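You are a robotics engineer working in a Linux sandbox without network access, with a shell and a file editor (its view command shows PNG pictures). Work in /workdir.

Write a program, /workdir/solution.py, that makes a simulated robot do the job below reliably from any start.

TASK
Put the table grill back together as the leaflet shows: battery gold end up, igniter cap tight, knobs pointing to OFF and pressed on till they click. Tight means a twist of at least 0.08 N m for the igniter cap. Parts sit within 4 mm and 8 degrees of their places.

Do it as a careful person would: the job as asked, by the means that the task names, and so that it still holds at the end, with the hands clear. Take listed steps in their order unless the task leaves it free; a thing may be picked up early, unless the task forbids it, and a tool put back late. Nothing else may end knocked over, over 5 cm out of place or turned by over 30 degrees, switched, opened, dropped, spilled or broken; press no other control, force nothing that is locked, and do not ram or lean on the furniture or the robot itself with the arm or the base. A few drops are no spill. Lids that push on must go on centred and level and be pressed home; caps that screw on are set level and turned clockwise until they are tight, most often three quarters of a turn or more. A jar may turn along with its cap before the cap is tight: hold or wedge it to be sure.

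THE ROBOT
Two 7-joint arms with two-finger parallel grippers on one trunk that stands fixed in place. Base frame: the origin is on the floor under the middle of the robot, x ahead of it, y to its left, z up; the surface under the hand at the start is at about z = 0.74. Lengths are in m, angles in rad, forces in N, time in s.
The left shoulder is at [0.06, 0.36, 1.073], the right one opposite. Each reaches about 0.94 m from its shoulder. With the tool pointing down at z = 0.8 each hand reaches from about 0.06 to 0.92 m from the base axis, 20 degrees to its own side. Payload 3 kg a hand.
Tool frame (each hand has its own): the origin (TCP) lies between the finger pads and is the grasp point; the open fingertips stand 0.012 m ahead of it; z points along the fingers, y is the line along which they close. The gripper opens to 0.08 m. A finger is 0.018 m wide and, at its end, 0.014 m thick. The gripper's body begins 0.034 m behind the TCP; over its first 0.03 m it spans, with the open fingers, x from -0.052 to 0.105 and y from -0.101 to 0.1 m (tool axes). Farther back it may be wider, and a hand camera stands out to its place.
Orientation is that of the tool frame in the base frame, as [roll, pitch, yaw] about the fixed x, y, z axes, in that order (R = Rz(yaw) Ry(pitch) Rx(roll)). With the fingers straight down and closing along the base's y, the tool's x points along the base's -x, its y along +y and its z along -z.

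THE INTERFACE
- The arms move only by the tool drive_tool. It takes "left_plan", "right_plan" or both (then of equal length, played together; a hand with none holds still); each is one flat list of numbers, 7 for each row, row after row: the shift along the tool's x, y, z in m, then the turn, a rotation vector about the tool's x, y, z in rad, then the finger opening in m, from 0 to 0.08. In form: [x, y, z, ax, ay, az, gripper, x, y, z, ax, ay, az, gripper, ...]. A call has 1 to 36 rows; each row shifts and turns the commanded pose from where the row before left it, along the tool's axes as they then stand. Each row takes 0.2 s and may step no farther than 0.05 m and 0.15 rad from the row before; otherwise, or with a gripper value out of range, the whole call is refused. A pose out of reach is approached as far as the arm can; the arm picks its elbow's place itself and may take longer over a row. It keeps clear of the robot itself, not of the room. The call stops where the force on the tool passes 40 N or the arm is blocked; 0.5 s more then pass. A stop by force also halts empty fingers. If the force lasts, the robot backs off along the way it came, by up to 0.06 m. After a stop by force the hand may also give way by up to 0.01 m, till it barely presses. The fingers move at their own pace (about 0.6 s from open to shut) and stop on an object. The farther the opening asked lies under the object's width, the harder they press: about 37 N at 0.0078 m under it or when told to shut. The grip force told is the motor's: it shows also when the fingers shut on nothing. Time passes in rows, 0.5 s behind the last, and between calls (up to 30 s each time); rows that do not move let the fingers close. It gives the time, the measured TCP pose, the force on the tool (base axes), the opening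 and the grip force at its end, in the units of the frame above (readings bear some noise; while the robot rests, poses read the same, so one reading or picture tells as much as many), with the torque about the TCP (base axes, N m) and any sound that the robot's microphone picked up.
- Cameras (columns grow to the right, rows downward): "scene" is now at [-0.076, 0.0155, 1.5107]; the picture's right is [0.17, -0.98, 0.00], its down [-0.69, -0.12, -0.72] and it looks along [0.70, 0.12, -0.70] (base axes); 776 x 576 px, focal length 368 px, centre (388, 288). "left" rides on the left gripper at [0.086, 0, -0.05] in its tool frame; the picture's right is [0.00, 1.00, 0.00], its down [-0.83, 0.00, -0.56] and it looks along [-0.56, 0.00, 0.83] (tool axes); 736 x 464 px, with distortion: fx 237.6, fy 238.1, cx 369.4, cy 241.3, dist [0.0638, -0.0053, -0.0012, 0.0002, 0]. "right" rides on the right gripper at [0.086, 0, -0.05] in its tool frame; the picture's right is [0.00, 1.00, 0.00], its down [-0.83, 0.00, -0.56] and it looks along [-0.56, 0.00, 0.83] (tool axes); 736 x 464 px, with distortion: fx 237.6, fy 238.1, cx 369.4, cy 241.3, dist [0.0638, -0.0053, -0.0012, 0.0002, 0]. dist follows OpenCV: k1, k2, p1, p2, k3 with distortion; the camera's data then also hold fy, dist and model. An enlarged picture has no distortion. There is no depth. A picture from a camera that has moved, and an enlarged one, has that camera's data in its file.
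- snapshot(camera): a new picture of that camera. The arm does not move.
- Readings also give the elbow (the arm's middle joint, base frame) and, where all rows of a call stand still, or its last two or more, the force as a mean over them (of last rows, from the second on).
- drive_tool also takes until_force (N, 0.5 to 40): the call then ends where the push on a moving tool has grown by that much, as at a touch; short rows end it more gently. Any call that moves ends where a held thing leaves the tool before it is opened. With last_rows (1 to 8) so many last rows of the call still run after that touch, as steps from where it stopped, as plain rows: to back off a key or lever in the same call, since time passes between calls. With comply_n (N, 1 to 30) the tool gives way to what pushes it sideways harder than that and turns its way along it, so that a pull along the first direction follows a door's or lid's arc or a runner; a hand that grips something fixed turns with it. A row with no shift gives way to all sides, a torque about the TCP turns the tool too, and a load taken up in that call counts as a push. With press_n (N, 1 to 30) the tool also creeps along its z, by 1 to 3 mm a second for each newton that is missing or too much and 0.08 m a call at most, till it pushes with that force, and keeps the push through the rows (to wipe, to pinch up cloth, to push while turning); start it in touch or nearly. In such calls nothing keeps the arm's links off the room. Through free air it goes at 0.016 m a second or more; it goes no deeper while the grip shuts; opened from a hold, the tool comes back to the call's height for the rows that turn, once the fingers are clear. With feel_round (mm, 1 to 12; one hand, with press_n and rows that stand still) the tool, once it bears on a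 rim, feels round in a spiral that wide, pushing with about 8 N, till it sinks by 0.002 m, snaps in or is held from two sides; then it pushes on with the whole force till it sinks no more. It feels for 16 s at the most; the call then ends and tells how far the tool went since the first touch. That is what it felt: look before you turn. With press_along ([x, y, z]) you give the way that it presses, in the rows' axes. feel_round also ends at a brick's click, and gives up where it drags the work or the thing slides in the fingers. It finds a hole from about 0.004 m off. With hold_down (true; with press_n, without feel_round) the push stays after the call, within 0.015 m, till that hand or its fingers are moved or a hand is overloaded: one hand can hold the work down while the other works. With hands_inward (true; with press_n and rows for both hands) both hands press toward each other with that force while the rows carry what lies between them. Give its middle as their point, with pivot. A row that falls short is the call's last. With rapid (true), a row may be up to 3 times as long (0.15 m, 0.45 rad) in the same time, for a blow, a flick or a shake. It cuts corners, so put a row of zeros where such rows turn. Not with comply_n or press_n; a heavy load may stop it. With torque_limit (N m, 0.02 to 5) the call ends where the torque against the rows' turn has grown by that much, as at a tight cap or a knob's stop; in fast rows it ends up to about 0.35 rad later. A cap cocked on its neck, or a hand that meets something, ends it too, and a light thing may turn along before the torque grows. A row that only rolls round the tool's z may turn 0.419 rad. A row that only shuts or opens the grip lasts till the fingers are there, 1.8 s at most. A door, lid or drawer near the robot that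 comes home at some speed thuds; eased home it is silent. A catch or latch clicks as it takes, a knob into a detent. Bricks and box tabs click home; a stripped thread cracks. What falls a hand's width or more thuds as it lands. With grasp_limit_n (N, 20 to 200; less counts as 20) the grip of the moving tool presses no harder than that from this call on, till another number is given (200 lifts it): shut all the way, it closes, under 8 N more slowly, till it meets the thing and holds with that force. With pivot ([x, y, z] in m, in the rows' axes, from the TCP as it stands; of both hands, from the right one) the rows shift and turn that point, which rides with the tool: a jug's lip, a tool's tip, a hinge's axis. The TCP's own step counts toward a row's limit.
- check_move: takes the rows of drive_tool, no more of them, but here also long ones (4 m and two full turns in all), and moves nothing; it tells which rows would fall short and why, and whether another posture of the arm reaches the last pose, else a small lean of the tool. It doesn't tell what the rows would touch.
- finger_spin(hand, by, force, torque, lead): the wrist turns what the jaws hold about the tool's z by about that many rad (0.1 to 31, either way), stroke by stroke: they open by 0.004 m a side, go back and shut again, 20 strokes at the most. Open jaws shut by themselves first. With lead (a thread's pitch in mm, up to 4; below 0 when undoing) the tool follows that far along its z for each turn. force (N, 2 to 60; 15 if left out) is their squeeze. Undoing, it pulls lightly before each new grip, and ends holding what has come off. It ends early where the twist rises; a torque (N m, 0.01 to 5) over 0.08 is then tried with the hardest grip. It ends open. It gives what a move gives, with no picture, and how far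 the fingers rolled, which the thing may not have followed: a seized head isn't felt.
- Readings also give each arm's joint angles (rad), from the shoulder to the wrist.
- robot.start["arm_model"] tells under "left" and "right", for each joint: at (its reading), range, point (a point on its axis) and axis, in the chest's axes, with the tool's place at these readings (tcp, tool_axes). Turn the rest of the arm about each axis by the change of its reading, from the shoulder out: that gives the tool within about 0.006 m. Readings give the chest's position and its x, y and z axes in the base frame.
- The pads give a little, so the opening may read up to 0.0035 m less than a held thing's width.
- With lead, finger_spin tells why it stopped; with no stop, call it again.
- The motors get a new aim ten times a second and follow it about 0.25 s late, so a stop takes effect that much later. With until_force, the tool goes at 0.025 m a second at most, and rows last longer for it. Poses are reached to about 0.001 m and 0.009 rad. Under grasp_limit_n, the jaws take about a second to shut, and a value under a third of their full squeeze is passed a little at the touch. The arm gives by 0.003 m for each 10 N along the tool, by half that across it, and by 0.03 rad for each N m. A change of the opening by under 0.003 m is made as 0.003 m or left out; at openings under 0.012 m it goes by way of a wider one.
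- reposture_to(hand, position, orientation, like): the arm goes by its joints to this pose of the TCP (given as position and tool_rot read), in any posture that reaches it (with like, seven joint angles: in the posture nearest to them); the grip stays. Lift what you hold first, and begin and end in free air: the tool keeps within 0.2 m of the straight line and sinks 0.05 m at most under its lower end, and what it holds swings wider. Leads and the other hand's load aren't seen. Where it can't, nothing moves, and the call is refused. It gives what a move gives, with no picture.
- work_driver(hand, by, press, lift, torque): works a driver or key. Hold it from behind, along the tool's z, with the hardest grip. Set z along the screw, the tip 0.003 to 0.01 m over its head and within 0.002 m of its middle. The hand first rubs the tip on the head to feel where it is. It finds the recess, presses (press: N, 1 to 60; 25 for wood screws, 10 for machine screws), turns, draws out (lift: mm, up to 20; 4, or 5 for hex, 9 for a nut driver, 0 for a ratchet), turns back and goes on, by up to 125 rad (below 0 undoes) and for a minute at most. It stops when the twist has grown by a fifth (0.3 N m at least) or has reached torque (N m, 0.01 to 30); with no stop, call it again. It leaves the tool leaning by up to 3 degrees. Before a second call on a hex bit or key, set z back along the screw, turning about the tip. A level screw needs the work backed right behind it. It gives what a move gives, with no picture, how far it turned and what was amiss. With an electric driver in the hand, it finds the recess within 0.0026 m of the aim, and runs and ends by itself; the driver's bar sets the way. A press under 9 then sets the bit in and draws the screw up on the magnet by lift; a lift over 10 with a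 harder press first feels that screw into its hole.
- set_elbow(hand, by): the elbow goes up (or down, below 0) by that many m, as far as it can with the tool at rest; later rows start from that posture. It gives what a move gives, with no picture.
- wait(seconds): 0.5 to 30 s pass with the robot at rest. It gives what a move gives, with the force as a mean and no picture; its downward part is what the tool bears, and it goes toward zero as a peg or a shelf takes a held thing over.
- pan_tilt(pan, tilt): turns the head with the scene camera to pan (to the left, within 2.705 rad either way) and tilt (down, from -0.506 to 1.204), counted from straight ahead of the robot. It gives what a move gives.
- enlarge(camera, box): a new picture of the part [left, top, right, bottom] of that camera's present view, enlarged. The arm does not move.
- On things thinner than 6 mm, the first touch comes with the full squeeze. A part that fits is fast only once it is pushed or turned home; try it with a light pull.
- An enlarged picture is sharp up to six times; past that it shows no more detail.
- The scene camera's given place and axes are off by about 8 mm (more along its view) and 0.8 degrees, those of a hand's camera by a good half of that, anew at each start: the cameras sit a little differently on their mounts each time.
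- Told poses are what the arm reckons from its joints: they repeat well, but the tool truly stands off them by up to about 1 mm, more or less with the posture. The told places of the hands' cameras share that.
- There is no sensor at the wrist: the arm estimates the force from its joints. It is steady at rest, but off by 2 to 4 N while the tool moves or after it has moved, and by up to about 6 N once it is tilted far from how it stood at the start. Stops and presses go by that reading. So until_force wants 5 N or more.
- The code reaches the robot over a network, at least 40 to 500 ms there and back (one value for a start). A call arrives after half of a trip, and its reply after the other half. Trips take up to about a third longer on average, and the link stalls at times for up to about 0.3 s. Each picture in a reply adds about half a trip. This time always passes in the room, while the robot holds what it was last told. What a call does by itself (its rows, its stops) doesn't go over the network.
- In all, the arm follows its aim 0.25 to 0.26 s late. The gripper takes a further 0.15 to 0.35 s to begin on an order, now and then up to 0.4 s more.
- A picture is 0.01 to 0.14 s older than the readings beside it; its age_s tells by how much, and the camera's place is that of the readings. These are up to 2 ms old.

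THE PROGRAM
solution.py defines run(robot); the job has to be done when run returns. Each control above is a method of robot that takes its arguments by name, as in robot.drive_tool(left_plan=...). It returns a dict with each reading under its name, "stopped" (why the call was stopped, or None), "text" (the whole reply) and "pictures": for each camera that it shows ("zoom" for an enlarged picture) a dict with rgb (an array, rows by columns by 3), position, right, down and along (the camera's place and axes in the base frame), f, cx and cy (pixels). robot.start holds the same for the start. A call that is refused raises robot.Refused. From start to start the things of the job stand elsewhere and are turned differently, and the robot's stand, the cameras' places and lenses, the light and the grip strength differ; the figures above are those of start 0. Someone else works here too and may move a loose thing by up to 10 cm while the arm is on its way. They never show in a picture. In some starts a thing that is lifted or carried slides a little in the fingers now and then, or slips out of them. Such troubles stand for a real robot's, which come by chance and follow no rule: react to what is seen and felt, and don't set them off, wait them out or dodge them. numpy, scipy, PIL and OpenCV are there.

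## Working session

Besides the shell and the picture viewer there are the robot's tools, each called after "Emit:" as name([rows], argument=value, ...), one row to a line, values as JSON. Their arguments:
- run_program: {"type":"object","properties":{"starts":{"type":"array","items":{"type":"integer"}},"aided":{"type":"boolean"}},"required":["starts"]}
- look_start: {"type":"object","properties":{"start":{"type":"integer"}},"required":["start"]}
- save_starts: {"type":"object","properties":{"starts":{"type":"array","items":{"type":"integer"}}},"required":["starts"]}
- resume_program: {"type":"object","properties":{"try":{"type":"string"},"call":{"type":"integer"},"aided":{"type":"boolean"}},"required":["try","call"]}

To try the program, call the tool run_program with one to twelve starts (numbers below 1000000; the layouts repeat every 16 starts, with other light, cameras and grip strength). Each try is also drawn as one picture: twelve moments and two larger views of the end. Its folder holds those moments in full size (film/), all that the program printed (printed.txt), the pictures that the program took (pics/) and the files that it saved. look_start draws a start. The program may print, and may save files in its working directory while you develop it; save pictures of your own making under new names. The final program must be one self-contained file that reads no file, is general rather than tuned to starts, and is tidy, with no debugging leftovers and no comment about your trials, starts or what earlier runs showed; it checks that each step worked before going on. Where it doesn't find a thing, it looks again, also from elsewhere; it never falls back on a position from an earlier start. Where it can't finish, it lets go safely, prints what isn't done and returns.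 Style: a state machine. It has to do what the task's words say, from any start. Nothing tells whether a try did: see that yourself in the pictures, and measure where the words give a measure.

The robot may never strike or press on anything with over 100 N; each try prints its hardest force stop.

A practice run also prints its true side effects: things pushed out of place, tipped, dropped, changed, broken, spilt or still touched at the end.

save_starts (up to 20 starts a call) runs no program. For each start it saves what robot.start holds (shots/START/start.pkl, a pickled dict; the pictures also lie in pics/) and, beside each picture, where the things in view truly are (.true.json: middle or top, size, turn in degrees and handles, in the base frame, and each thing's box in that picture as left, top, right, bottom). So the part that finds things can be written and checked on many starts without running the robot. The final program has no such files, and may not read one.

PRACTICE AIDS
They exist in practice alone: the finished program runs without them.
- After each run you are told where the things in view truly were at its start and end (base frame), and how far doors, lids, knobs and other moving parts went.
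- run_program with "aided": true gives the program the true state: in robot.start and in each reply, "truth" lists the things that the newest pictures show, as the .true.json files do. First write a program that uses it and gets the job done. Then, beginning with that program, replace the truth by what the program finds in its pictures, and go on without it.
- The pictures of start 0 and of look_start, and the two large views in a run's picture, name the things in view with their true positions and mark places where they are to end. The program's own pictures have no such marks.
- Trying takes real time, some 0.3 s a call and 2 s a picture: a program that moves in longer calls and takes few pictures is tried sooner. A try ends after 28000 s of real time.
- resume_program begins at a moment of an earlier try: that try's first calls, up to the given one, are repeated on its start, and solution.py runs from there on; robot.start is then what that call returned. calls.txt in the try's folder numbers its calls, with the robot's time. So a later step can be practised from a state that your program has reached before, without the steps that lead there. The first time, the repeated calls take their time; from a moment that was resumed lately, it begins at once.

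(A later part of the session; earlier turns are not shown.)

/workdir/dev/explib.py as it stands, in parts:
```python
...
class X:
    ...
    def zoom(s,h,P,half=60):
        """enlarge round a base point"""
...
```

```bash
cd /workdir; d=$(ls -d runs/* | tail -1); grep -v "^right\|^chest\|^head\|joint\|elbow" $d/printed.txt | head -100
```

```text
    go t 1.6 [ 0.3 -0.4  0.6] [ 1.5  0.5 -5.4] [0.3, -0.2, 0.0] [0.11, -0.03, -0.07] None
    wait t 2.6 [ 0.  -0.2  0.2] [ 0.5 -3.  -6.4] [0.2, 0.4, 0.2] [0.19, -0.07, 0.08] None
    wait t 3.6 [ 0.  -0.2  0.1] [ 0.5 -3.  -6.4] [0.2, 0.4, 0.3] [0.19, -0.08, 0.08] None
    wait t 4.7 [ 0.  -0.2  0.1] [ 0.5 -3.  -6.4] [0.2, 0.4, 0.3] [0.19, -0.07, 0.08] None
    wait t 5.7 [ 0.  -0.2  0.1] [ 0.5 -3.  -6.4] [0.1, 0.4, 0.2] [0.19, -0.09, 0.09] None
    go t 7.6 [0.1 0.8 0.6] [-1.4  0.8 -2.6] [-0.2, -0.3, -0.4] [0.12, 0.1, -0.07] None
    wait t 8.7 [0.  0.7 0.8] [-1.4  0.8  0.4] [-0.1, -0.7, -0.4] [0.28, 0.02, -0.09] None
    wait t 9.7 [0.  0.7 0.8] [-1.4  0.8  0.4] [-0.1, -0.6, -0.5] [0.27, 0.02, -0.08] None
    wait t 10.8 [0.  0.7 0.8] [-1.4  0.8  0.4] [-0.1, -0.6, -0.5] [0.27, 0.02, -0.09] None
    wait t 11.8 [0.  0.7 0.8] [-1.4  0.8  0.4] [0.0, -0.7, -0.5] [0.28, 0.03, -0.09] None
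    go t 13.7 [0.  0.4 0. ] [-3.6 -2.  -1.6] [0.5, -0.2, -0.9] [0.06, -0.09, -0.24] None
    wait t 14.8 [ 0.4  0.7 -0.3] [-3.6  0.  -3.6] [0.6, -0.3, -1.2] [0.17, -0.05, -0.19] None
    wait t 15.8 [ 0.4  0.7 -0.3] [-3.6  0.  -3.6] [0.5, -0.3, -1.2] [0.17, -0.05, -0.18] None
    wait t 16.9 [ 0.4  0.7 -0.3] [-3.6  0.  -3.6] [0.5, -0.3, -1.2] [0.16, -0.05, -0.18] None
    wait t 17.9 [ 0.4  0.7 -0.3] [-3.6  0.  -3.6] [0.5, -0.2, -1.2] [0.16, -0.06, -0.18] None
small steps
    go t 18.6 [ 0.1  0.4 -0.3] [-3.6  0.  -3.6] [0.5, -0.2, -1.2] [0.16, -0.06, -0.18] None
    go t 19.4 [-0.2  0.1 -0.3] [-3.6  0.  -3.6] [0.5, -0.2, -1.2] [0.16, -0.06, -0.18] None
    go t 20.1 [ 0.5 -0.2 -0.1] [-3.6  2.  -3.6] [0.7, -0.5, -1.1] [0.15, -0.01, -0.19] None
    go t 20.9 [0.  0.5 0. ] [-3.6  0.  -3.6] [1.5, -0.6, -0.9] [0.11, -0.07, -0.24] None
    go t 21.6 [-0.4  0.2  0. ] [-3.6  0.  -3.6] [1.6, -0.7, -0.9] [0.13, -0.06, -0.24] None
    wait t 23.2 [-0.4  0.2  0. ] [-3.6  0.  -3.6] [1.5, -0.7, -0.9] [0.12, -0.07, -0.24] None
    wait t 24.7 [-0.4  0.2 -0.1] [-3.6  0.  -3.6] [1.5, -0.6, -0.9] [0.12, -0.07, -0.24] None
tails
    go t 26.5 [-0.4 -0.2  0.4] [-3.6  0.  -3.6] [0.7, 0.7, -1.4] [0.17, 0.1, 0.07] None
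    go t 28.2 [0.1 0.5 0.3] [ 3.6  0.4 -3.4] [1.6, 0.3, -1.3] [-0.01, 0.13, -0.12] None
    go t 30.0 [-0.5 -0.1  0.3] [ 3.6  2.  -0.6] [0.9, -1.2, 0.1] [0.36, -0.09, -0.05] None
    go t 31.7 [0.2 0.1 0.3] [ 1.8 -1.8 -4.4] [0.4, -0.8, -0.6] [0.15, -0.02, -0.11] None
slow down
    go t 33.5 [ 0.5 -0.1  0.9] [ 3.8 -1.6 -4.4] [0.7, -0.2, 0.3] [0.2, 0.08, -0.13] None
    go t 35.2 [0.1 0.  0.3] [ 1.8 -1.8 -4.4] [-0.4, 0.2, -2.5] [0.13, 0.0, -0.37] None
    go t 37.0 [-0.7  0.2 -0.2] [ 3.8 -1.6 -4.4] [1.3, -1.6, -0.4] [0.34, 0.17, 0.0] None
    go t 38.7 [0.  0.1 0.6] [ 1.8 -1.8 -4.4] [-0.2, -0.8, -2.3] [0.09, -0.22, -0.03] None
touch
    go t 40.2 [0.4 0.1 0.4] [-0.6  2.  -0.6] [2.5, 0.2, -0.3] [0.18, 0.18, -0.07] None
    go t 42.1 [-0.4  0.   0.3] [-0.6  3.  -0.6] [2.4, -0.4, -0.1] [0.23, 0.31, -0.07] None
    go t 43.8 [ 0.  -0.8  9.9] [ 0.4 -2.   0.6] [0.4, -0.2, -0.6] [0.14, -0.05, -0.03] stopped in row 6 (left hand): the force on the tool changed by as much as was asked; the commanded pose now lies on the row's line, as far along as the tool got

    wait t 44.9 [-0.2  0.5 10.1] [ 0.4 -2.   0.6] [1.0, -0.8, -1.9] [0.23, 0.14, -0.04] None
    go t 45.6 [ 0.   0.  -0.6] [0. 0. 0.] [0.5, -0.6, -0.3] [0.23, 0.05, -0.23] None
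    wait t 47.3 [-0.1 -0.1 -0.6] [0. 0. 0.] [0.5, -0.7, 0.0] [0.24, 0.05, -0.23] None
    go t 48.9 [-0.1  0.2 10.1] [ 0.4 -2.   0.6] [0.3, -0.8, -0.9] [0.04, -0.16, -0.11] stopped in row 6 (left hand): the force on the tool passed its limit at 40 N (the readings are from after the stop); the commanded pose is now the measured one

    wait t 50.0 [-0.1  0.3 10.3] [ 0.4 -2.   0.6] [0.3, -0.9, -0.8] [0.04, -0.16, -0.11] None
    go t 50.9 [ 0.1  0.  -0.3] [0. 0. 0.] [1.9, -0.7, -0.8] [0.24, 0.08, -0.04] None
    wait t 52.4 [ 0.   0.  -0.4] [0. 0. 0.] [1.8, -0.7, -0.9] [0.24, 0.08, -0.04] None
    go t 54.2 [-0.2  0.1 10. ] [ 0.4 -2.   0.6] [-0.1, -0.1, -0.1] [0.09, -0.12, -0.14] stopped in row 6 (left hand): the force on the tool changed by as much as was asked; the commanded pose now lies on the row's line, as far along as the tool got
time: 54.2
left_position: [0.5798, 0.2001, 0.755]
left_tool_rot: [-3.142, 0.002, -3.141]
left_force: [-0.1, -0.1, -0.1]
left_torque: [0.09, -0.12, -0.14]
left_gripper_width: 0.03
left_gripper_force: 0.0
stops so far: 1, the hardest at 40 N
stopped in row 6 (left hand): the force on the tool changed by as much as was asked; the commanded pose now lies on the row's line, as far along as the tool got
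    wait t 55.2 [-0.1  0.1 10. ] [ 0.4 -2.   0.6] [-0.1, -0.1, -0.1] [0.09, -0.11, -0.14] None
    go t 56.0 [ 0.1 -0.1 -0.4] [0. 0. 0.] [0.1, -0.9, -1.2] [0.14, -0.03, -0.19] None
    wait t 57.5 [ 0.1 -0.2 -0.6] [0. 0. 0.] [0.1, -0.9, -1.3] [0.13, -0.04, -0.19] None
    go t 60.8 [-0.3 -0.1  9.6] [ -0.6 -10.   -1.6] [0.3, -0.6, 1.0] [0.28, -0.12, -0.18] stopped in row 14 (left hand): the force on the tool changed by as much as was asked; the commanded pose now lies on the row's line, as far along as the tool got

    wait t 61.9 [-0.4 -0.1  9.9] [-1.6 -3.  -1.6] [0.3, 0.2, 0.9] [0.2, 0.01, -0.17] None
    go t 62.6 [ 0.1  0.4 -0.6] [0. 1. 0.] [1.6, 0.0, -0.9] [0.12, 0.22, -0.24] None
    wait t 64.2 [ 0.1  0.3 -0.6] [0. 1. 0.] [1.6, -0.1, -0.6] [0.11, 0.23, -0.24] None
    go t 65.5 [ 0.3 -0.1  0.3] [-0.   5.   3.6] [1.4, -0.5, -0.4] [0.22, 0.19, -0.02] None
    go t 67.1 [ 0.2 -0.1 -0.4] [-0.2  9.   1.6] [0.8, -0.2, -0.3] [0.13, 0.06, -0.19] None
    go t 68.0 [-0.2  0.5 -0.1] [0.2 5.  1.6] [0.9, -0.1, 0.0] [0.24, -0.05, -0.14] None
    go t 72.0 [3.6 2.  1.7] [ 0.1 -5.   8.6] [14.1, 2.8, -1.3] [0.01, 0.16, 0.09] None
time: 72.0
left_position: [0.6936, 0.248, 0.8437]
left_tool_rot: [3.142, 0.005, -3.046]
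left_force: [14.1, 2.8, -1.3]
left_torque: [0.01, 0.16, 0.09]
left_gripper_width: 0.0
left_gripper_force: 28.9
stops so far: 1, the hardest at 40 N
    go t 72.7 [-4.7 -2.1 -1.8] [-1.1  9.9 -7. ] [0.3, 0.6, 0.4] [-0.01, -0.02, 0.08] None
    go t 73.7 [-4.4 -2.4 -2.4] [-1.1  9.9 -7. ] [1.1, 0.4, -0.3] [-0.01, -0.05, -0.28] None
{'stopped': None, 'text': 'left hand would fall short: row 1 (row 1: the arm is stretched; short by 0.08 m and 0.035 rad; no clear posture reaches the last pose from here)', 'left hand would fall short': 'row 1 (row 1: the arm is stretched; short by 0.08 m and 0.035 rad; no clear posture reaches the last pose from here)', 'pictures': {}}
```

```bash
cd /workdir; mkdir -p src; cat > src/10_geometry.py <<'EOF'
import itertools
import math
from dataclasses import dataclass, field

import cv2
import numpy as np
from scipy import ndimage
from scipy.optimize import least_squares
from scipy.spatial.transform import Rotation

MM = 0.001
DEG = math.pi / 180


# ---------------------------------------------------------------- frames

def frame(place=(0, 0, 0), yaw=0.0, pitch=0.0, roll=0.0):
    """A 4 x 4 pose."""
    pose = np.eye(4)
    pose[:3, :3] = Rotation.from_euler("xyz", [roll, pitch, yaw]).as_matrix()
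    pose[:3, 3] = place
    return pose


def nudge(twist):
    """The pose of a shift (three numbers) and a rotation vector (three more)."""
    pose = np.eye(4)
    pose[:3, :3] = Rotation.from_rotvec(twist[3:]).as_matrix()
    pose[:3, 3] = twist[:3]
    return pose


def twist_of(pose):
    return np.r_[pose[:3, 3], Rotation.from_matrix(pose[:3, :3]).as_rotvec()]


def inv(pose):
    return np.linalg.inv(pose)


def apply(pose, points):
    return np.asarray(points) @ pose[:3, :3].T + pose[:3, 3]


def shifted(pose, x=0.0, y=0.0, z=0.0):
    """The pose moved along the axes of the frame that it is given in."""
    moved = pose.copy()
    moved[:3, 3] += (x, y, z)
    return moved


def yaw_of(pose):
    return math.atan2(pose[1, 0], pose[0, 0])


def tilt_of(pose):
    return math.acos(np.clip(pose[2, 2], -1, 1))


def wrap(angle):
    return (angle + math.pi) % (2 * math.pi) - math.pi


def unit(vectors):
    return vectors / (np.linalg.norm(vectors, axis=-1, keepdims=True) + 1e-12)


def apart(a, b):
    """Distance and angle between two poses."""
    twist = twist_of(inv(a) @ b)
    return np.linalg.norm(twist[:3]), np.linalg.norm(twist[3:])


# ---------------------------------------------------------------- shapes (written in mm)

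class Solid:
    """A convex body between two outlines with equally many corners.

    traced says which edges pictures are matched with: "all", "top", "outline" or "none".
    """

    def __init__(self, bottom, top, colour=None, traced="all"):
        self.corners = np.vstack([bottom, top]) * MM
        self.colour, self.traced, self.count = colour, traced, len(bottom)
        low, high = self.corners[:self.count], self.corners[self.count:]
        sides = np.cross(np.roll(low, -1, 0) - high, np.roll(high, -1, 0) - low)
        ends = [np.cross(ring, np.roll(ring, -1, 0)).sum(0) for ring in (low, high)]
        normals, anchors = unit(np.vstack([sides, ends])), np.vstack([low, low[0], high[0]])
        self.middle = self.corners.mean(0)
        self.normals = normals * np.sign(((anchors - self.middle) * normals).sum(1))[:, None]
        self.offsets = (self.normals * anchors).sum(1)
        self.radius = np.linalg.norm(self.corners - self.middle, axis=1).max()

    def edges(self):
        """Each traced edge as its two corners and its two faces."""
        n = self.count
        for i in range(n if self.traced != "none" else 0):
            yield n + i, n + (i + 1) % n, i, n + 1
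            if self.traced != "top":
                yield i, (i + 1) % n, i, n
                yield i, n + i, i, (i - 1) % n

    def contains(self, points):
        return (points @ self.normals.T < self.offsets).all(1)

    def hides(self, points, eye):
        """Which of the points lie behind this body, seen from the eye."""
        rays, hidden = eye - points, np.zeros(len(points), bool)
        near = np.linalg.norm(np.cross(unit(rays), self.middle - points), axis=1) < self.radius
        rate = rays[near] @ self.normals.T + 1e-15
        cross = (self.offsets - 0.08 * MM - points[near] @ self.normals.T) / rate
        enter = np.where(rate < 0, cross, 0).max(1, initial=0)
        hidden[near] = enter < np.where(rate > 0, cross, 1).min(1, initial=1)
        return hidden


def oblong(length, width, z, x=0.0, y=0.0, corner=0.0):
    """A level outline, with round corners if a radius is given."""
    points = []
    for quarter, (sx, sy) in enumerate([(1, 1), (-1, 1), (-1, -1), (1, -1)]):
        for angle in np.linspace(quarter, quarter + 1, 6 if corner else 1) * math.pi / 2:
            points.append([x + sx * (length / 2 - corner) + corner * math.cos(angle),
                           y + sy * (width / 2 - corner) + corner * math.sin(angle), z])
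    return np.array(points)


def circle(radius, z, x=0.0, y=0.0, count=32):
    angles = np.arange(count) * 2 * math.pi / count
    return np.c_[x + radius * np.cos(angles), y + radius * np.sin(angles), np.full(count, z)]


def box(x0, x1, y0, y1, z0, z1, colour=None, traced="all"):
    rings = (oblong(abs(x1 - x0), abs(y1 - y0), z, (x0 + x1) / 2, (y0 + y1) / 2) for z in (z0, z1))
    return Solid(*rings, colour, traced)


def post(radius, z0, z1, colour=None, traced="all", x=0.0, y=0.0, top=None, count=32):
    return Solid(circle(radius, z0, x, y, count), circle(top or radius, z1, x, y, count), colour, traced)


def rod(radius, x0, x1, y, z, colour=None, count=24):
    return Solid(*(circle(radius, x, y, z, count)[:, [2, 0, 1]] for x in (x0, x1)), colour, "outline")


class Shape:
    """A thing made of solids, with sample points along its edges."""

    def __init__(self, solids, spacing=1.5):
        self.solids = solids
        self.corners = np.vstack([solid.corners for solid in solids])
        rows, first = [], 0
        for number, solid in enumerate(solids):
            for a, b, face, other in solid.edges():
                n, m = solid.normals[face], solid.normals[other]
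                sharp = n @ m < 0.9 and solid.traced != "outline"
                count = max(1, round(np.linalg.norm(solid.corners[a] - solid.corners[b]) / MM / spacing))
                rows += [[first + a, first + b, (k + 0.5) / count, sharp, number, *n, *m] for k in range(count)]
            first += len(solid.corners)
        self.rows = np.array(rows).reshape(-1, 11)
        points, n, m = self.samples()[0], self.rows[:, 5:8], self.rows[:, 8:]
        free = np.ones(len(points), bool)
        for number, solid in enumerate(solids):
            for side in (n + m, n - m, m - n):
                free &= ~solid.contains(points + 0.15 * MM * unit(side)) | (self.rows[:, 4] == number)
        self.rows = self.rows[free]
        self.points, self.along = self.samples()
        self.low, self.high = self.corners.min(0), self.corners.max(0)
        self.middle = (self.low + self.high) / 2

    def samples(self):
        a, b = (self.corners[self.rows[:, k].astype(int)] for k in (0, 1))
        return a + (b - a) * self.rows[:, 2:3], unit(b - a)

    def hides(self, points, eye):
        hidden = np.zeros(len(points), bool)
        for solid in self.solids:
            hidden[~hidden] = solid.hides(points[~hidden], eye)
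        return hidden

    def seen_from(self, eye):
        """The numbers of the samples that show as edges from there."""
        rays = unit(eye - self.points)
        a, b = (rays * self.rows[:, 5:8]).sum(1), (rays * self.rows[:, 8:]).sum(1)
        shown = (a * b < 0) | ((self.rows[:, 3] > 0) & (np.minimum(a, b) > 0.12))
        index = np.flatnonzero(shown & (np.abs((rays * self.along).sum(1)) < 0.96))
        return index[~self.hides(self.points[index], eye)]

EOF
cat > src/30_vision.py <<'EOF'

# ---------------------------------------------------------------- pictures

class View:
    """An enlarged picture (they have no distortion) and the pose of its camera."""

    def __init__(self, picture, mount=np.eye(4)):
        self.rgb = np.asarray(picture["rgb"])
        self.f, self.centre = picture["f"], np.array([picture["cx"], picture["cy"]]) - 0.5
        self.size = np.array(self.rgb.shape[1::-1])
        self.told = camera_pose(picture)
        self.pose = self.told @ mount
        self.tone = cv2.GaussianBlur(np.log(self.rgb.astype(np.float32) + 25), (0, 0), 1.0)

    def project(self, points):
        local = apply(inv(self.pose), points)
        return self.centre + self.f * local[..., :2] / np.maximum(local[..., 2:], 1e-3)

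    def inside(self, pixels, border=0):
        return ((pixels > border) & (pixels < self.size - 1 - border)).all(-1)

    def ground(self, pixels, z):
        """Where the rays through these pixels meet the height z."""
        pixels = np.atleast_2d(pixels)
        rays = np.c_[(pixels - self.centre) / self.f, np.ones(len(pixels))] @ self.pose[:3, :3].T
        return self.pose[:3, 3] + rays * ((z - self.pose[2, 3]) / np.minimum(rays[:, 2:], -1e-3))

    def scale(self, point):
        """Pixels per metre at a point."""
        return self.f / max(apply(inv(self.pose), point)[2], 0.02)


def camera_pose(picture):
    pose = np.eye(4)
    pose[:3, :3] = Rotation.from_matrix(np.array([picture[k] for k in ("right", "down", "along")]).T).as_matrix()
    pose[:3, 3] = picture["position"]
    return pose


class Trace:
    """The visible edge samples of a shape in a view, to be matched with the picture's edges."""

    def __init__(self, view, shape, pose, blockers=(), most=900):
        self.view, eye = view, view.pose[:3, 3]
        index = shape.seen_from(apply(inv(pose), eye))
        index = index[view.inside(view.project(apply(pose, shape.points[index])), 4)]
        for other, place in blockers:
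            points = apply(inv(place) @ pose, shape.points[index])
            index = index[~other.hides(points, apply(inv(place), eye))]
        self.index = index[np.linspace(0, len(index) - 1, min(most, len(index))).astype(int)]
        self.points, self.along = shape.points[self.index], shape.along[self.index]
        self.scale = view.scale(apply(pose, self.points.mean(0) if len(index) else shape.middle))

    def scan(self, pose, reach):
        """Contrast peaks across each edge, up to reach pixels to both sides."""
        self.pixels = self.view.project(apply(pose, self.points))
        tangent = unit(self.view.project(apply(pose, self.points + MM * self.along)) - self.pixels)
        self.normal = tangent[:, ::-1] * [1, -1]
        self.steps = np.arange(-math.ceil(reach) - 2, math.ceil(reach) + 3)
        profile = 0
        for slide in (-3, -1, 1, 3):
            spots = (self.pixels + slide * tangent)[:, None] + self.steps[:, None] * self.normal[:, None]
            profile = profile + cv2.remap(self.view.tone, spots.astype(np.float32), None, cv2.INTER_LINEAR,
                                          borderMode=cv2.BORDER_REPLICATE) / 4
        slope = np.linalg.norm(np.gradient(profile, axis=1), axis=2)
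        before, after = np.roll(slope, 1, 1), np.roll(slope, -1, 1)
        peak = (slope > before) & (slope >= after)
        peak[:, [0, -1]] = False
        self.fine = self.steps + np.where(peak, 0.5 * (after - before) / (2 * slope - before - after + 1e-9), 0)
        self.peaks = np.where(peak, slope ** 2 / (slope ** 2 + 0.035 ** 2), 0)

    def match(self, pose, reach):
        """Ties each sample to the likeliest edge of the picture within reach (m)."""
        reach = max(reach * self.scale, 2.0)
        self.scan(pose, reach)
        best = (self.peaks * np.exp(-2 * (self.fine / reach) ** 2)).argmax(1)
        rows = np.arange(len(best))
        self.weight = self.peaks[rows, best]
        self.found = self.pixels + self.fine[rows, best][:, None] * self.normal

    def misses(self, pose):
        """How far (m) each sample lies from the edge that it is tied to."""
        return ((self.view.project(apply(pose, self.points)) - self.found) * self.normal).sum(1) / self.scale

    def support(self, pose):
        """The share of the samples that lie on a clear edge."""
        limit = max(0.4 * MM, 1.2 / self.scale)
        self.match(pose, 2 * limit)
        return float(np.mean((np.abs(self.misses(pose)) < limit) & (self.weight > 0.2)))


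def search(trace, pose, pivot, spans):
    """The best pose on a grid of shifts and turns (spans, along the axes of the pivot frame)."""
    def moved(twist):
        return pivot @ nudge(twist) @ inv(pivot) @ pose

    trace.match(pose, 0)
    rates = np.array([trace.misses(moved(1e-4 * axis)) - trace.misses(pose) for axis in np.eye(6)]) / 1e-4
    sweeps = np.sqrt(np.mean(rates ** 2, axis=1)) * spans
    step = max(0.35 * MM, 0.8 / trace.scale)
    while np.prod(2 * np.ceil(sweeps / step) + 1) > 12000:
        step *= 1.15
    axes = [np.linspace(-s, s, 2 * int(n) + 1) for s, n in zip(spans, np.ceil(sweeps / step))]
    grid = np.array(list(itertools.product(*axes)), np.float32)
    rates = (rates * trace.scale).astype(np.float32)
    trace.scan(pose, min(np.abs(rates.T) @ spans, key=lambda reach: -reach) + 2)
    blur = 0.8 * step * trace.scale
    kernel = np.exp(-0.5 * (np.arange(-math.ceil(3 * blur), math.ceil(3 * blur) + 1) / blur) ** 2)
    reward = np.exp(ndimage.grey_dilation(np.log(trace.peaks + 1e-6), structure=np.log(kernel)[None]))
    columns = np.rint(grid @ rates).astype(int) - trace.steps[0]
    scores = reward[np.arange(len(reward)), np.clip(columns, 0, len(trace.steps) - 1)].mean(1)
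    scores -= 0.01 * ((grid / np.maximum(spans, 1e-9)) ** 2).sum(1)
    return moved(grid[scores.argmax()].astype(float)), step


def fit(view, shape, pose, spans, slack=np.zeros(6), blockers=(), pivot=None):
    """Fits a shape to a picture. Returns the pose and the share of its edges that were found.

    spans are the shifts and turns that are searched; slack is the play left in the other directions.
    """
    spans, guess = np.array(spans, float), pose
    pivot = pose @ frame(shape.middle) if pivot is None else pivot
    wide = spans
    for _ in range(3):
        trace = Trace(view, shape, pose, blockers, 400)
        if len(trace.index) < 25:
            return pose, 0.0
        pose, step = search(trace, pose, pose @ inv(guess) @ pivot, wide)
        if step < max(0.6 * MM, 1.0 / trace.scale):
            break
        wide = wide / 3
    play = np.maximum(spans, slack)
    free = play > 0

    def moved(values):
        twist = np.zeros(6)
        twist[free] = values * play[free]
        return pivot @ nudge(twist) @ inv(pivot) @ guess

    values = twist_of(inv(pivot) @ pose @ inv(guess) @ pivot)[free] / play[free]
    for reach in (1.4 * MM, 0.9 * MM, 0.6 * MM):
        trace = Trace(view, shape, pose, blockers)
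        if len(trace.index) < 25:
            return pose, 0.0
        trace.match(pose, reach)
        blur = max(reach / 4, 0.6 / trace.scale)
        for _ in range(4):
            misses = trace.misses(pose)
            rates = np.array([trace.misses(moved(values + 0.01 * axis)) - misses for axis in np.eye(len(values))]) / 0.01
            weights = trace.weight / (1 + (misses / blur) ** 2) / (4 * blur) ** 2
            values = values - np.linalg.solve((rates * weights) @ rates.T + np.eye(len(values)),
                                              (rates * weights) @ misses + values)
            pose = moved(values)
    return pose, trace.support(pose)

EOF
cat > dev/shapefit.py <<'EOF'
import sys, glob, json, os
exec(open('/workdir/src/10_geometry.py').read()); exec(open('/workdir/src/30_vision.py').read())
np.set_printoptions(precision=3, suppress=True, linewidth=200)
def load(f,mount=np.eye(4)):
    j=json.load(open(f[:-4]+'.json')); j['rgb']=cv2.imread(f)[...,::-1].copy(); v=View(j,mount); v.name=f; return v
def overlay(v,shape,pose,blockers=(),gain=1.3,crop=True,im=None):
    t=Trace(v,shape,pose,blockers,3000); 
    if im is None: im=np.clip(v.rgb[...,::-1]*gain,0,255).astype(np.uint8).copy()
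    if len(t.index)<2: return im
    t.support(pose); ok=(np.abs(t.misses(pose))<max(.4e-3,1.2/t.scale))&(t.weight>.2)
    for p,o in zip(t.pixels,ok): cv2.circle(im,(int(p[0]*16),int(p[1]*16)),18,(0,255,0) if o else (255,0,255),-1,cv2.LINE_AA,4)
    if crop:
        lo=np.maximum(t.pixels.min(0)-25,0).astype(int); hi=(t.pixels.max(0)+25).astype(int); im=im[lo[1]:hi[1],lo[0]:hi[0]]
    return im
def sheet(ims,out,cols=3,W=620,H=400,rot=True,names=None):
    a=[]
    for k,i in enumerate(ims):
        s=min(W/i.shape[1],H/i.shape[0]); i=cv2.resize(i,None,fx=s,fy=s,interpolation=cv2.INTER_AREA if s<1 else cv2.INTER_CUBIC)
        if rot: i=i[::-1,::-1]
        c=np.zeros((H,W,3),np.uint8); c[:min(H,i.shape[0]),:min(W,i.shape[1])]=i[:H,:W]; a.append(c)
        if names: cv2.putText(c,str(names[k]),(3,14),0,0.5,(0,255,255),1)
    while len(a)%cols: a.append(np.zeros((H,W,3),np.uint8))
    cv2.imwrite(out,np.vstack([np.hstack(a[i:i+cols]) for i in range(0,len(a),cols)]))
def refine(maker,params,free,obs,reaches=(2,1.5,1,.7,.5,.5),prior=3.0,viewplay=(.4e-3,1.5e-3),objplay=(5e-3,5e-3,1e-3,0,0,.1),verbose=True):
    """obs: list of [view, object number]; poses list is obs.poses. Fits the shape's numbers, object poses and a small play per view."""
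    views,nums,poses=obs['views'],obs['nums'],obs['poses']; blockers=obs.get('blockers',[()]*len(views))
    p0=np.array([params[k] for k in free],float); nP=len(free); nO=len(poses); nV=len(views)
    x=np.zeros(nP+6*nO+6*nV); sig=np.r_[np.full(nP,prior),np.tile(objplay,nO),np.tile([viewplay[0]]*3+[viewplay[1]]*3,nV)]+1e-9
    def par(x): return {**params,**dict(zip(free,p0+x[:nP]))}
    def pose(x,i):
        o=nP+6*nums[i]; v=nP+6*nO+6*i
        return poses[nums[i]]@nudge(x[o:o+6])@nudge(x[v:v+6])
    for reach in reaches:
        sh=maker(**par(x)); base=sh.points.copy(); d=[]
        for k in range(nP):
            y=x.copy(); y[k]+=.01; c=sh.corners; sh.corners=np.vstack([s.corners for s in maker(**par(y)).solids]); d.append((sh.samples()[0]-base)/.01); sh.corners=c
        x0=x.copy(); tr=[Trace(v,sh,pose(x,i),blockers[i],2500) for i,v in enumerate(views)]
        for i,t in enumerate(tr):
            if len(t.index)>5: t.match(pose(x,i),reach*1e-3)
        for it in range(4):
            A=np.diag(1/sig**2); b=x/sig**2
            for i,t in enumerate(tr):
                if len(t.index)<=5: continue
                def res(y):
                    t.points=base[t.index]+sum((y[k]-x0[k])*d[k][t.index] for k in range(nP)); return t.misses(pose(y,i))
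                cols=list(range(nP))+list(range(nP+6*nums[i],nP+6*nums[i]+6))+list(range(nP+6*nO+6*i,nP+6*nO+6*i+6))
                r=res(x); J=[]
                for c in cols:
                    y=x.copy(); e=.01 if c<nP else 1e-5; y[c]+=e; J.append((res(y)-r)/e)
                J=np.array(J); bl=max(reach*1e-3/4,.6/t.scale); w=t.weight/(1+(r/bl)**2)/(2*bl)**2
                A[np.ix_(cols,cols)]+=(J*w)@J.T; b[cols]+=(J*w)@r
            x=x-np.linalg.solve(A,b)
    sd=np.sqrt(np.diag(np.linalg.inv(A))); out=par(x); sh=maker(**out)
    if verbose: print(', '.join(f'{k}={out[k]:.2f}(±{sd[i]:.2f})' for i,k in enumerate(free)))
    ps=[pose(x,i) for i in range(nV)]
    obs['poses']=[poses[k]@nudge(x[nP+6*k:nP+6*k+6]) for k in range(nO)]
    return out,sh,ps
EOF
cat > dev/m_grill.py <<'EOF'
exec(open('/workdir/dev/shapefit.py').read())
hl,hr=np.load('dev/he0.npy')
P=dict(xf=-122,xw=-44,xb=122,hw=116,t=3,top=97,pan=60,sx=-85.5,sy=76,dr=9,dz=61,sr=4,sz=68.5,st=71.5,str_=2.7,nx=-85.5,nr=12,ni=9.5,nz=71,lz=89,lb=83,lx=12,lw=18,lc=95,fl=30,tz=56,gz=64,gi=30.2,go=81.8,gt=4,px=12,nb=5.8,nf=10.8,fz=35,fx=39,fL=49,fW=22,ft=3,foot=10,tx0=-66,tx1=-61,tw=2.7)
def grill(xf,xw,xb,hw,t,top,pan,sx,sy,dr,dz,sr,sz,st,str_,nx,nr,ni,nz,lz,lb,lx,lw,lc,fl,tz,gz,gi,go,gt,px,nb,nf,fz,fx,fL,fW,ft,foot,tx0,tx1,tw):
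    s=[box(xf,xw,-hw,hw,foot,pan,traced='top'),box(xw,xb,-hw,hw,foot,fl,traced='none'),
       box(xw,xw+t,-hw,hw,fl,top,traced='top'),box(xb-t,xb,-hw,hw,fl,top,traced='top'),
       post(nr,pan,nz,x=nx),post(ni,nz-.2,nz+.01,x=nx,traced='top')]
    for k in (-1,1):
        s+=[box(xw+t,xb-t,k*(hw-t),k*hw,fl,top,traced='top'),post(dr,pan,dz,x=sx,y=k*sy,traced='top'),post(sr,dz,sz,x=sx,y=k*sy,traced='outline'),post(sr,sz,st,x=sx,y=k*sy,top=str_)]
        s+=[Solid(*[np.array([[tx0,k*sy,z],[tx1,k*sy-tw,z],[tx1,k*sy+tw,z]]) for z in (pan,pan+.3)],traced='top')]
        s+=[box(fx-fL,fx+fL,k*(fW-ft),k*fW,fl,fz,traced='top'),box(fx+k*(fL-ft),fx+k*fL,-fW+ft,fW-ft,fl,fz,traced='top')]
    for w,d,n in ((xw+t,1,nf),(xb-t,-1,nb)):
        s+=[box(w,w+d*lx,-lw,lw,lb,lz)]
        for k in (-1,1):
            s+=[box(w,w+d*lx,k*lc,k*(hw-t),lb,lz),box(w,w+d*px,k*(gi-gt),k*gi,fl,gz),box(w,w+d*px,k*go,k*(go+gt),fl,gz),
                box(w,w+d*px,k*gi,k*(56-n),fl,tz),box(w,w+d*px,k*(56+n),k*go,fl,tz)]
    return Shape(s,2.0)
if __name__=='__main__':
    fs=sorted(glob.glob('runs/003_start0/pics/*zoom.png'))[:2]+sorted(glob.glob('runs/004_start0/pics/*zoom.png'))[9:]
    M=nudge(hl); views=[load(f,M) for f in fs]; G=frame([.749,.182,.74],5*DEG); sh=grill(**P)
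    for it in range(2):
        obs=dict(views=views,nums=[0]*len(views),poses=[G])
        P,sh,ps=refine(grill,P,[k for k in P if k not in('foot','fl','top','xb')],obs,reaches=(2,1.2,.8,.5) if it==0 else (.8,.5,.4),viewplay=(.7e-3,2e-3),objplay=(5e-3,5e-3,3e-3,0,0,.1)); G=obs['poses'][0]
        cg=[inv(v.pose)@p for v,p in zip(views,ps)]
        def res(x): return np.concatenate([twist_of(inv(G@nudge(np.r_[x[6:9],0,0,x[9]])@frame([0.03,0,.07]))@v.told@nudge(x[:6])@c@frame([0.03,0,.07]))/([.5e-3]*3+[2e-3]*3) for v,c in zip(views,cg)])
        r=least_squares(res,np.r_[twist_of(M),0,0,0,0],loss='soft_l1'); M=nudge(r.x[:6]); G=G@nudge(np.r_[r.x[6:9],0,0,r.x[9]])
        print(r.x*1000,G[:3,3],yaw_of(G)/DEG); 
        for v in views: v.pose=v.told@M
    print(np.round(r.fun.reshape(-1,6)*([.5]*3+[2]*3),1)[2::4])
    json.dump(P,open('dev/grill.json','w')); np.save('dev/hl.npy',M)
    sheet([overlay(views[i],sh,ps[i]) for i in (0,6,7,10,28,29)],'pics/t.png',2,900,560)
EOF
time python3 dev/m_grill.py
```

```text
xf=-120.86(±0.13), xw=-43.07(±0.09), hw=115.46(±0.06), t=2.21(±0.02), pan=59.27(±0.05), sx=-84.97(±0.11), sy=75.78(±0.04), dr=8.17(±0.02), dz=61.01(±0.06), sr=3.22(±0.03), sz=69.67(±0.27), st=71.77(±0.04), str_=2.03(±0.02), nx=-85.02(±0.11), nr=11.10(±0.02), ni=9.50(±3.00), nz=71.68(±0.05), lz=87.60(±0.04), lb=82.24(±0.04), lx=11.72(±0.04), lw=17.90(±0.03), lc=93.67(±0.05), tz=54.83(±0.05), gz=63.04(±0.06), gi=30.19(±0.04), go=82.48(±0.06), gt=3.78(±0.04), px=11.67(±0.04), nb=5.72(±0.03), nf=10.65(±0.04), fz=33.17(±0.06), fx=39.51(±0.06), fL=47.69(±0.05), fW=20.95(±0.03), ft=0.50(±0.04), tx0=-67.00(±0.21), tx1=-60.00(±0.15), tw=3.90(±0.17)
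[-1.326 -4.361  5.168  1.367  5.342  9.795  0.068 -0.071  1.098  0.667] [0.748 0.182 0.742] 4.744464361046955
xf=-120.72(±0.13), xw=-43.04(±0.09), hw=115.52(±0.06), t=2.21(±0.02), pan=59.27(±0.05), sx=-84.91(±0.11), sy=75.80(±0.04), dr=8.18(±0.02), dz=61.03(±0.06), sr=3.21(±0.03), sz=69.83(±0.25), st=71.78(±0.04), str_=2.04(±0.02), nx=-84.91(±0.11), nr=11.11(±0.02), ni=9.50(±3.00), nz=71.68(±0.05), lz=87.57(±0.04), lb=82.20(±0.04), lx=11.67(±0.04), lw=17.93(±0.03), lc=93.71(±0.05), tz=54.69(±0.05), gz=62.95(±0.06), gi=30.25(±0.04), go=82.61(±0.05), gt=3.79(±0.04), px=11.55(±0.04), nb=5.64(±0.04), nf=10.62(±0.03), fz=33.68(±0.06), fx=39.33(±0.06), fL=46.80(±0.04), fW=20.66(±0.02), ft=0.01(±0.02), tx0=-67.02(±0.19), tx1=-59.92(±0.14), tw=4.00(±0.16)
[-1.325 -4.384  5.429  1.608  5.486 10.346  0.026 -0.034 -0.234 -0.414] [0.748 0.181 0.741] 4.709521357290614
[[-0.  -0.2  0.1  0.2  0.3 -0.4]
 [-0.3 -0.3  0.1 -0.1 -1.9 -0.5]
 [ 0.3  0.8  0.1  1.   0.3  0.6]
 [-0.2 -0.4  0.2 -1.2 -1.8 -1. ]
 [ 0.2 -0.2  0.1  1.  -0.7 -0.6]
 [ 0.1  0.3  0.3  1.1  1.  -0.5]
 [-0.1 -0.2  0.  -0.3 -1.8 -0.6]
 [-0.3 -0.  -0.3 -0.2  0.1  0.1]]
real	0m44.499s
user	1m6.686s
sys	0m0.387s
```

View /workdir/pics/t.png

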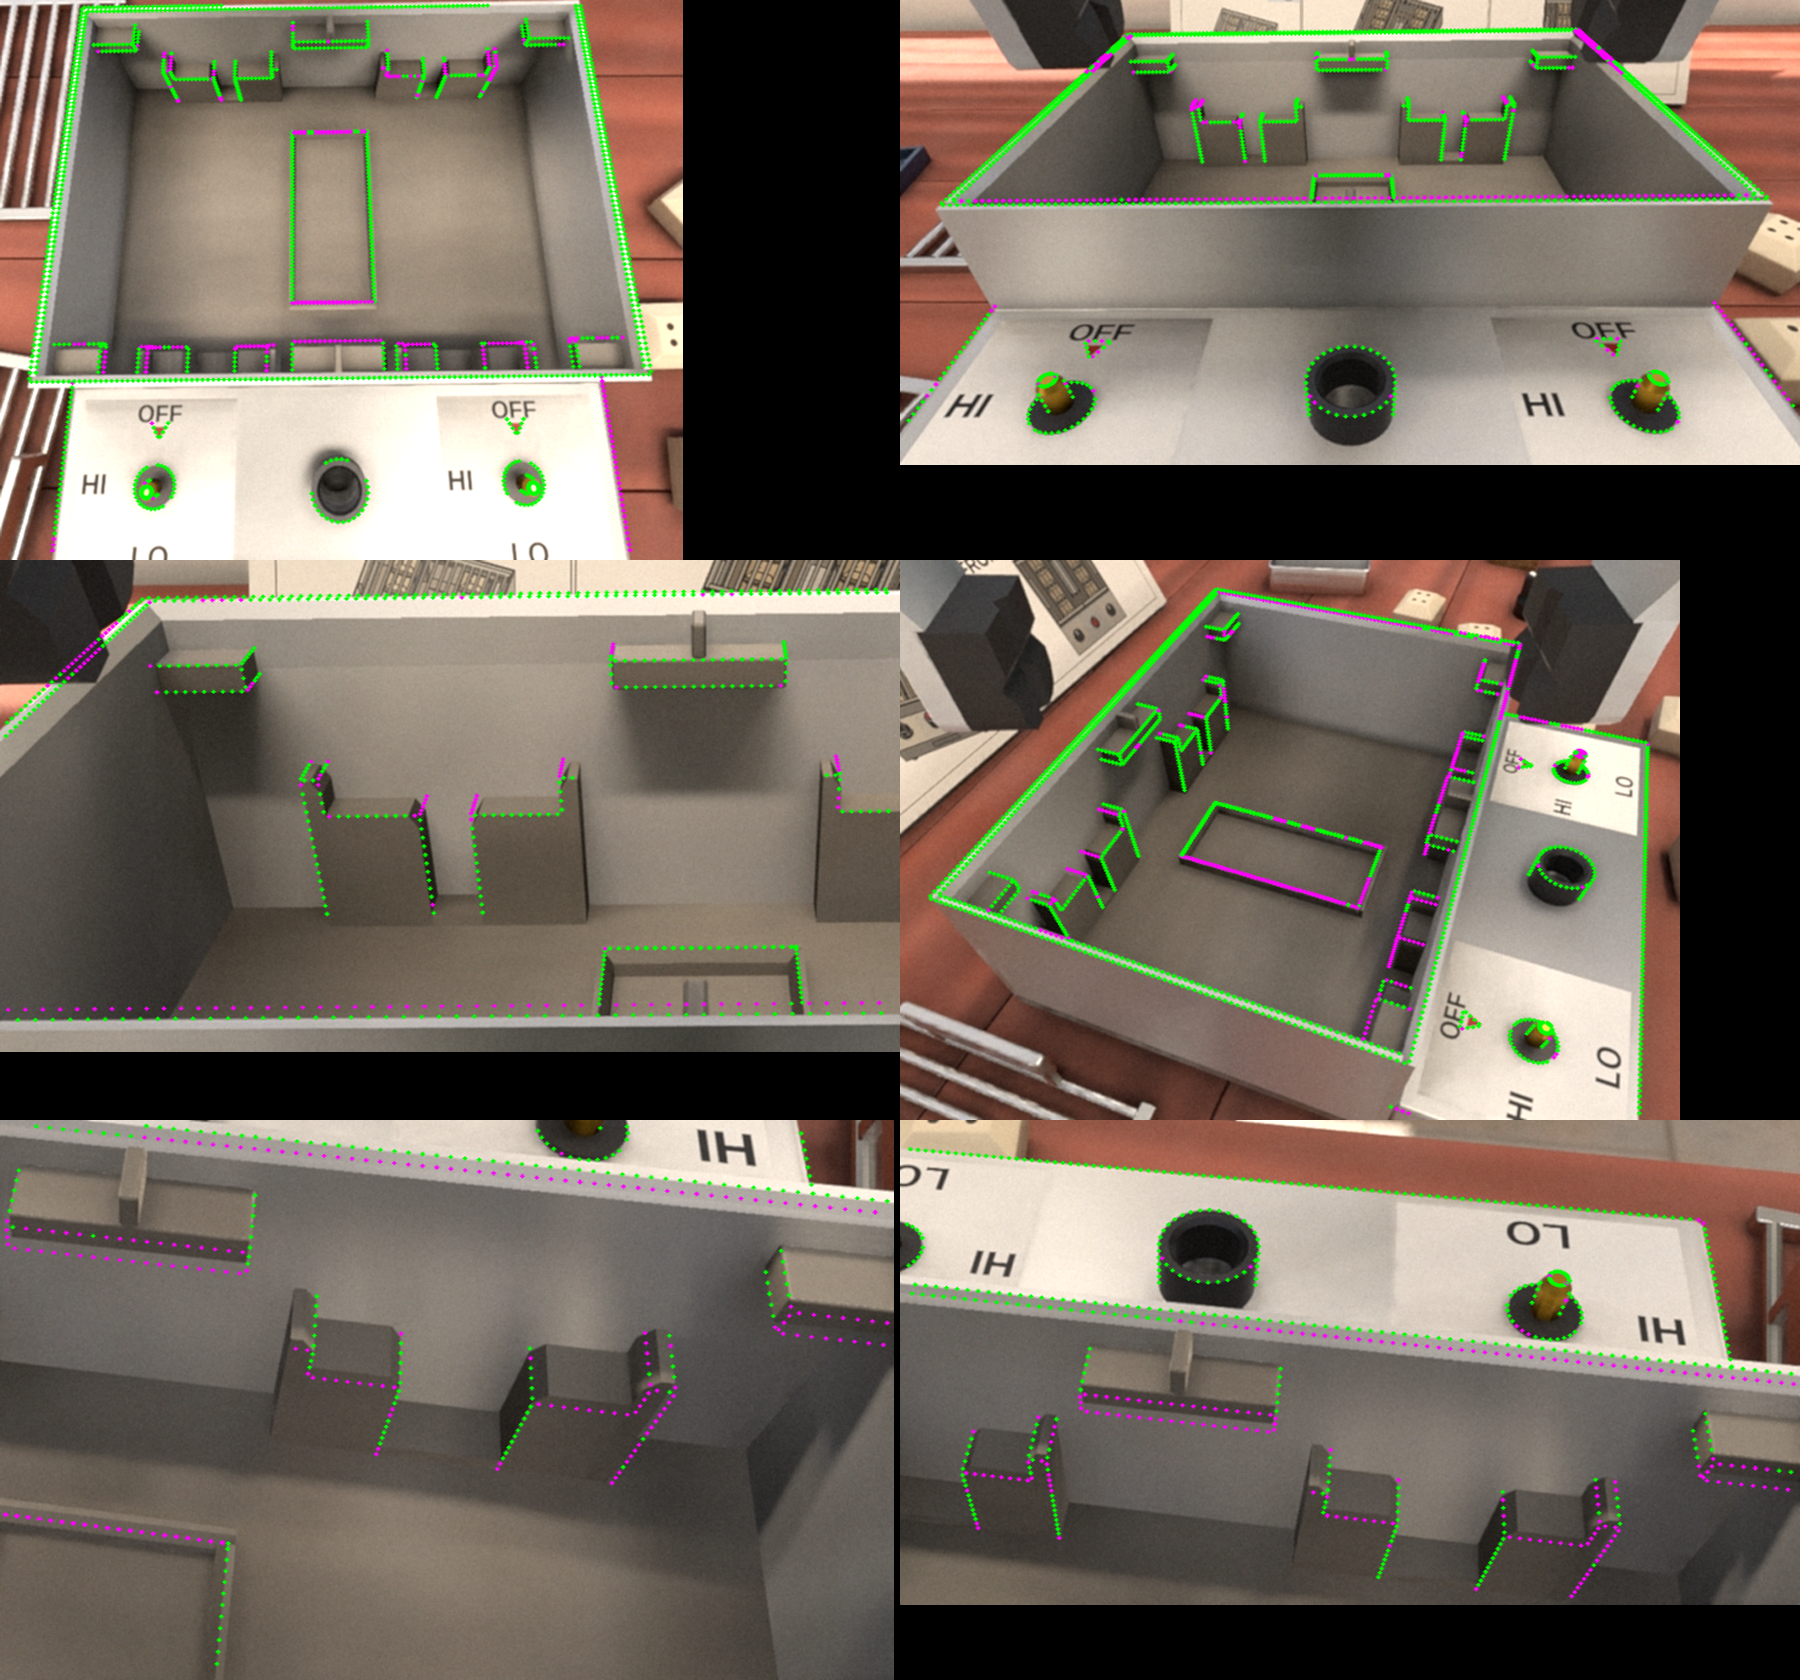

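```bash
cd /workdir; cat > dev/m_grill.py <<'EOF'
exec(open('/workdir/dev/shapefit.py').read())
P=dict(xf=-121,xw=-45,xb=122,hw=115.8,t=4,tt=2,ch=3,top=97,pan=59.5,sx=-85,sy=76,dr=8.1,dz=61,sr=3.2,sz=69.5,st=71.8,str_=2.0,nr=11.1,ni=8.5,nz=71.7,lz=88,lb=82.5,lx=10,lw=18,lc=93.7,fl=29,tz=55,gz=63,gi=30.2,go=82.,gt=4,px=10,nb=5.7,nf=10.7,fz=33.5,fL=48.5,fW=21.5,foot=10,tx0=-67,tx1=-61.5,tw=3,cw=2,cd=3)
def wall(x0,x1,y0,y1,z0,z1,cut,cw,cd,traced='all'):
    """box whose top is chamfered on one side: cut = (axis, sign)"""
    lo=[min(x0,x1),min(y0,y1)]; hi=[max(x0,x1),max(y0,y1)]; a,s=cut
    def ring(lo,hi,z): return oblong(hi[0]-lo[0],hi[1]-lo[1],z,(lo[0]+hi[0])/2,(lo[1]+hi[1])/2)
    l2,h2=list(lo),list(hi)
    if s>0: h2[a]-=cw
    else: l2[a]+=cw
    return [box(x0,x1,y0,y1,z0,z1-cd,traced=traced),Solid(ring(lo,hi,z1-cd),ring(l2,h2,z1))]
def grill(xf,xw,xb,hw,t,tt,ch,top,pan,sx,sy,dr,dz,sr,sz,st,str_,nr,ni,nz,lz,lb,lx,lw,lc,fl,tz,gz,gi,go,gt,px,nb,nf,fz,fL,fW,foot,tx0,tx1,tw,cw,cd):
    fx=(xw+xb)/2
    s=[box(xf,xw,-hw,hw,foot,pan,traced='top'),box(xw,xb,-hw,hw,foot,fl,traced='none'),
       *wall(xw,xw+t,-hw,hw,fl,top,(0,1),t-tt,ch,'top'),*wall(xb-t,xb,-hw,hw,fl,top,(0,-1),t-tt,ch,'top'),
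       post(nr,pan+.2,nz,x=sx),post(ni,nz+.2,nz+.21,x=sx,traced='top'),box(fx-fL,fx+fL,-fW,fW,fl,fz,traced='top')]
    for k in (-1,1):
        s+=[*wall(xw,xb,k*(hw-t),k*hw,fl,top,(1,-k),t-tt,ch,'top'),post(dr,pan,dz,x=sx,y=k*sy,traced='top'),post(sr,dz,sz,x=sx,y=k*sy,traced='outline'),post(sr,sz,st,x=sx,y=k*sy,top=str_)]
        s+=[Solid(*[np.array([[tx0,k*sy,z],[tx1,k*sy-tw,z],[tx1,k*sy+tw,z]]) for z in (pan,pan+.3)],traced='top')]
    for w,d,n in ((xw+t,1,nf),(xb-t,-1,nb)):
        s+=[box(w,w+d*lx,-lw,lw,lb,lz)]
        for k in (-1,1):
            m=(gi+go)/2
            s+=[box(w,w+d*lx,k*lc,k*(hw-t),lb,lz),*wall(w,w+d*px,k*(gi-gt),k*gi,fl,gz,(1,k),cw,cd),*wall(w,w+d*px,k*go,k*(go+gt),fl,gz,(1,-k),cw,cd),
                *wall(w,w+d*px,k*gi,k*(m-n),fl,tz,(1,k),cw,cd),*wall(w,w+d*px,k*(m+n),k*go,fl,tz,(1,-k),cw,cd)]
    return Shape(s,2.0)
if __name__=='__main__':
    fs=sorted(glob.glob('runs/003_start0/pics/*zoom.png'))[:2]+sorted(glob.glob('runs/004_start0/pics/*zoom.png'))[9:]
    M=np.load('dev/hl.npy'); views=[load(f,M) for f in fs]; G=frame([.7485,.1815,.741],4.7*DEG); sh=grill(**P)
    for it in range(3):
        obs=dict(views=views,nums=[0]*len(views),poses=[G])
        P,sh,ps=refine(grill,P,[k for k in P if k not in('foot','fl','top','xb')],obs,reaches=(1.5,1.0,.7,.5) if it==0 else (.7,.5,.4),viewplay=(.7e-3,2e-3),objplay=(5e-3,5e-3,3e-3,0,0,.1),prior=1.5); G=obs['poses'][0]
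        cg=[inv(v.pose)@p for v,p in zip(views,ps)]
        def res(x): return np.concatenate([twist_of(inv(G@nudge(np.r_[x[6:9],0,0,x[9]])@frame([0.03,0,.07]))@v.told@nudge(x[:6])@c@frame([0.03,0,.07]))/([.5e-3]*3+[2e-3]*3) for v,c in zip(views,cg)])
        r=least_squares(res,np.r_[twist_of(M),0,0,0,0],loss='soft_l1'); M=nudge(r.x[:6]); G=G@nudge(np.r_[r.x[6:9],0,0,r.x[9]])
        print(r.x*1000,G[:3,3]*1000,yaw_of(G)/DEG); 
        for v in views: v.pose=v.told@M
    print(np.round(r.fun.reshape(-1,6)*([.5]*3+[2]*3),1)[2::4])
    json.dump(P,open('dev/grill.json','w')); np.save('dev/hl.npy',M)
    sheet([overlay(views[i],sh,ps[i],gain=1.1) for i in (0,7,10,29)],'pics/t.png',2,900,560)
EOF
time python3 dev/m_grill.py | tail -10
```

```text
xf=-121.34(±0.24), xw=-45.83(±0.17), hw=115.85(±0.11), t=4.05(±0.87), tt=2.22(±0.01), ch=3.00(±1.50), pan=59.74(±0.06), sx=-85.65(±0.21), sy=75.91(±0.08), dr=8.20(±0.02), dz=61.03(±0.06), sr=3.22(±0.03), sz=69.78(±0.24), st=71.80(±0.05), str_=2.05(±0.02), nr=11.12(±0.02), ni=8.89(±0.02), nz=71.82(±0.04), lz=87.71(±0.03), lb=82.27(±0.03), lx=10.02(±0.87), lw=17.94(±0.03), lc=93.87(±0.10), tz=54.91(±0.05), gz=62.93(±0.05), gi=30.67(±0.04), go=82.51(±0.09), gt=4.10(±0.03), px=10.05(±0.87), nb=5.72(±0.02), nf=10.74(±0.03), fz=33.32(±0.09), fL=47.81(±0.07), fW=20.76(±0.03), tx0=-67.68(±0.24), tx1=-62.89(±0.19), tw=2.56(±0.09), cw=1.99(±0.03), cd=3.01(±0.15)
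[-1.273 -4.949  5.791  1.288  5.351 10.328 -0.055  0.004  0.075 -0.102] [748.711 181.474 740.556] 4.688492716504646
[[-0.  -0.1  0.1  0.   0.4  0.1]
 [-0.1 -0.2  0.2 -0.1 -1.9 -0.1]
 [ 0.3  0.6  0.   0.3  0.1  1.3]
 [-0.1 -0.1  0.1 -0.2 -0.5 -0.1]
 [ 0.3 -0.1 -0.  -0.1 -0.2 -0.2]
 [-0.   0.2  0.1  0.9 -0.4  0.1]
 [-0.2 -0.2  0.  -0.  -1.7  0.2]
 [-0.3 -0.  -0.1  0.2 -0.7  0.3]]
real	1m19.350s
user	2m31.710s
sys	0m0.216s
```

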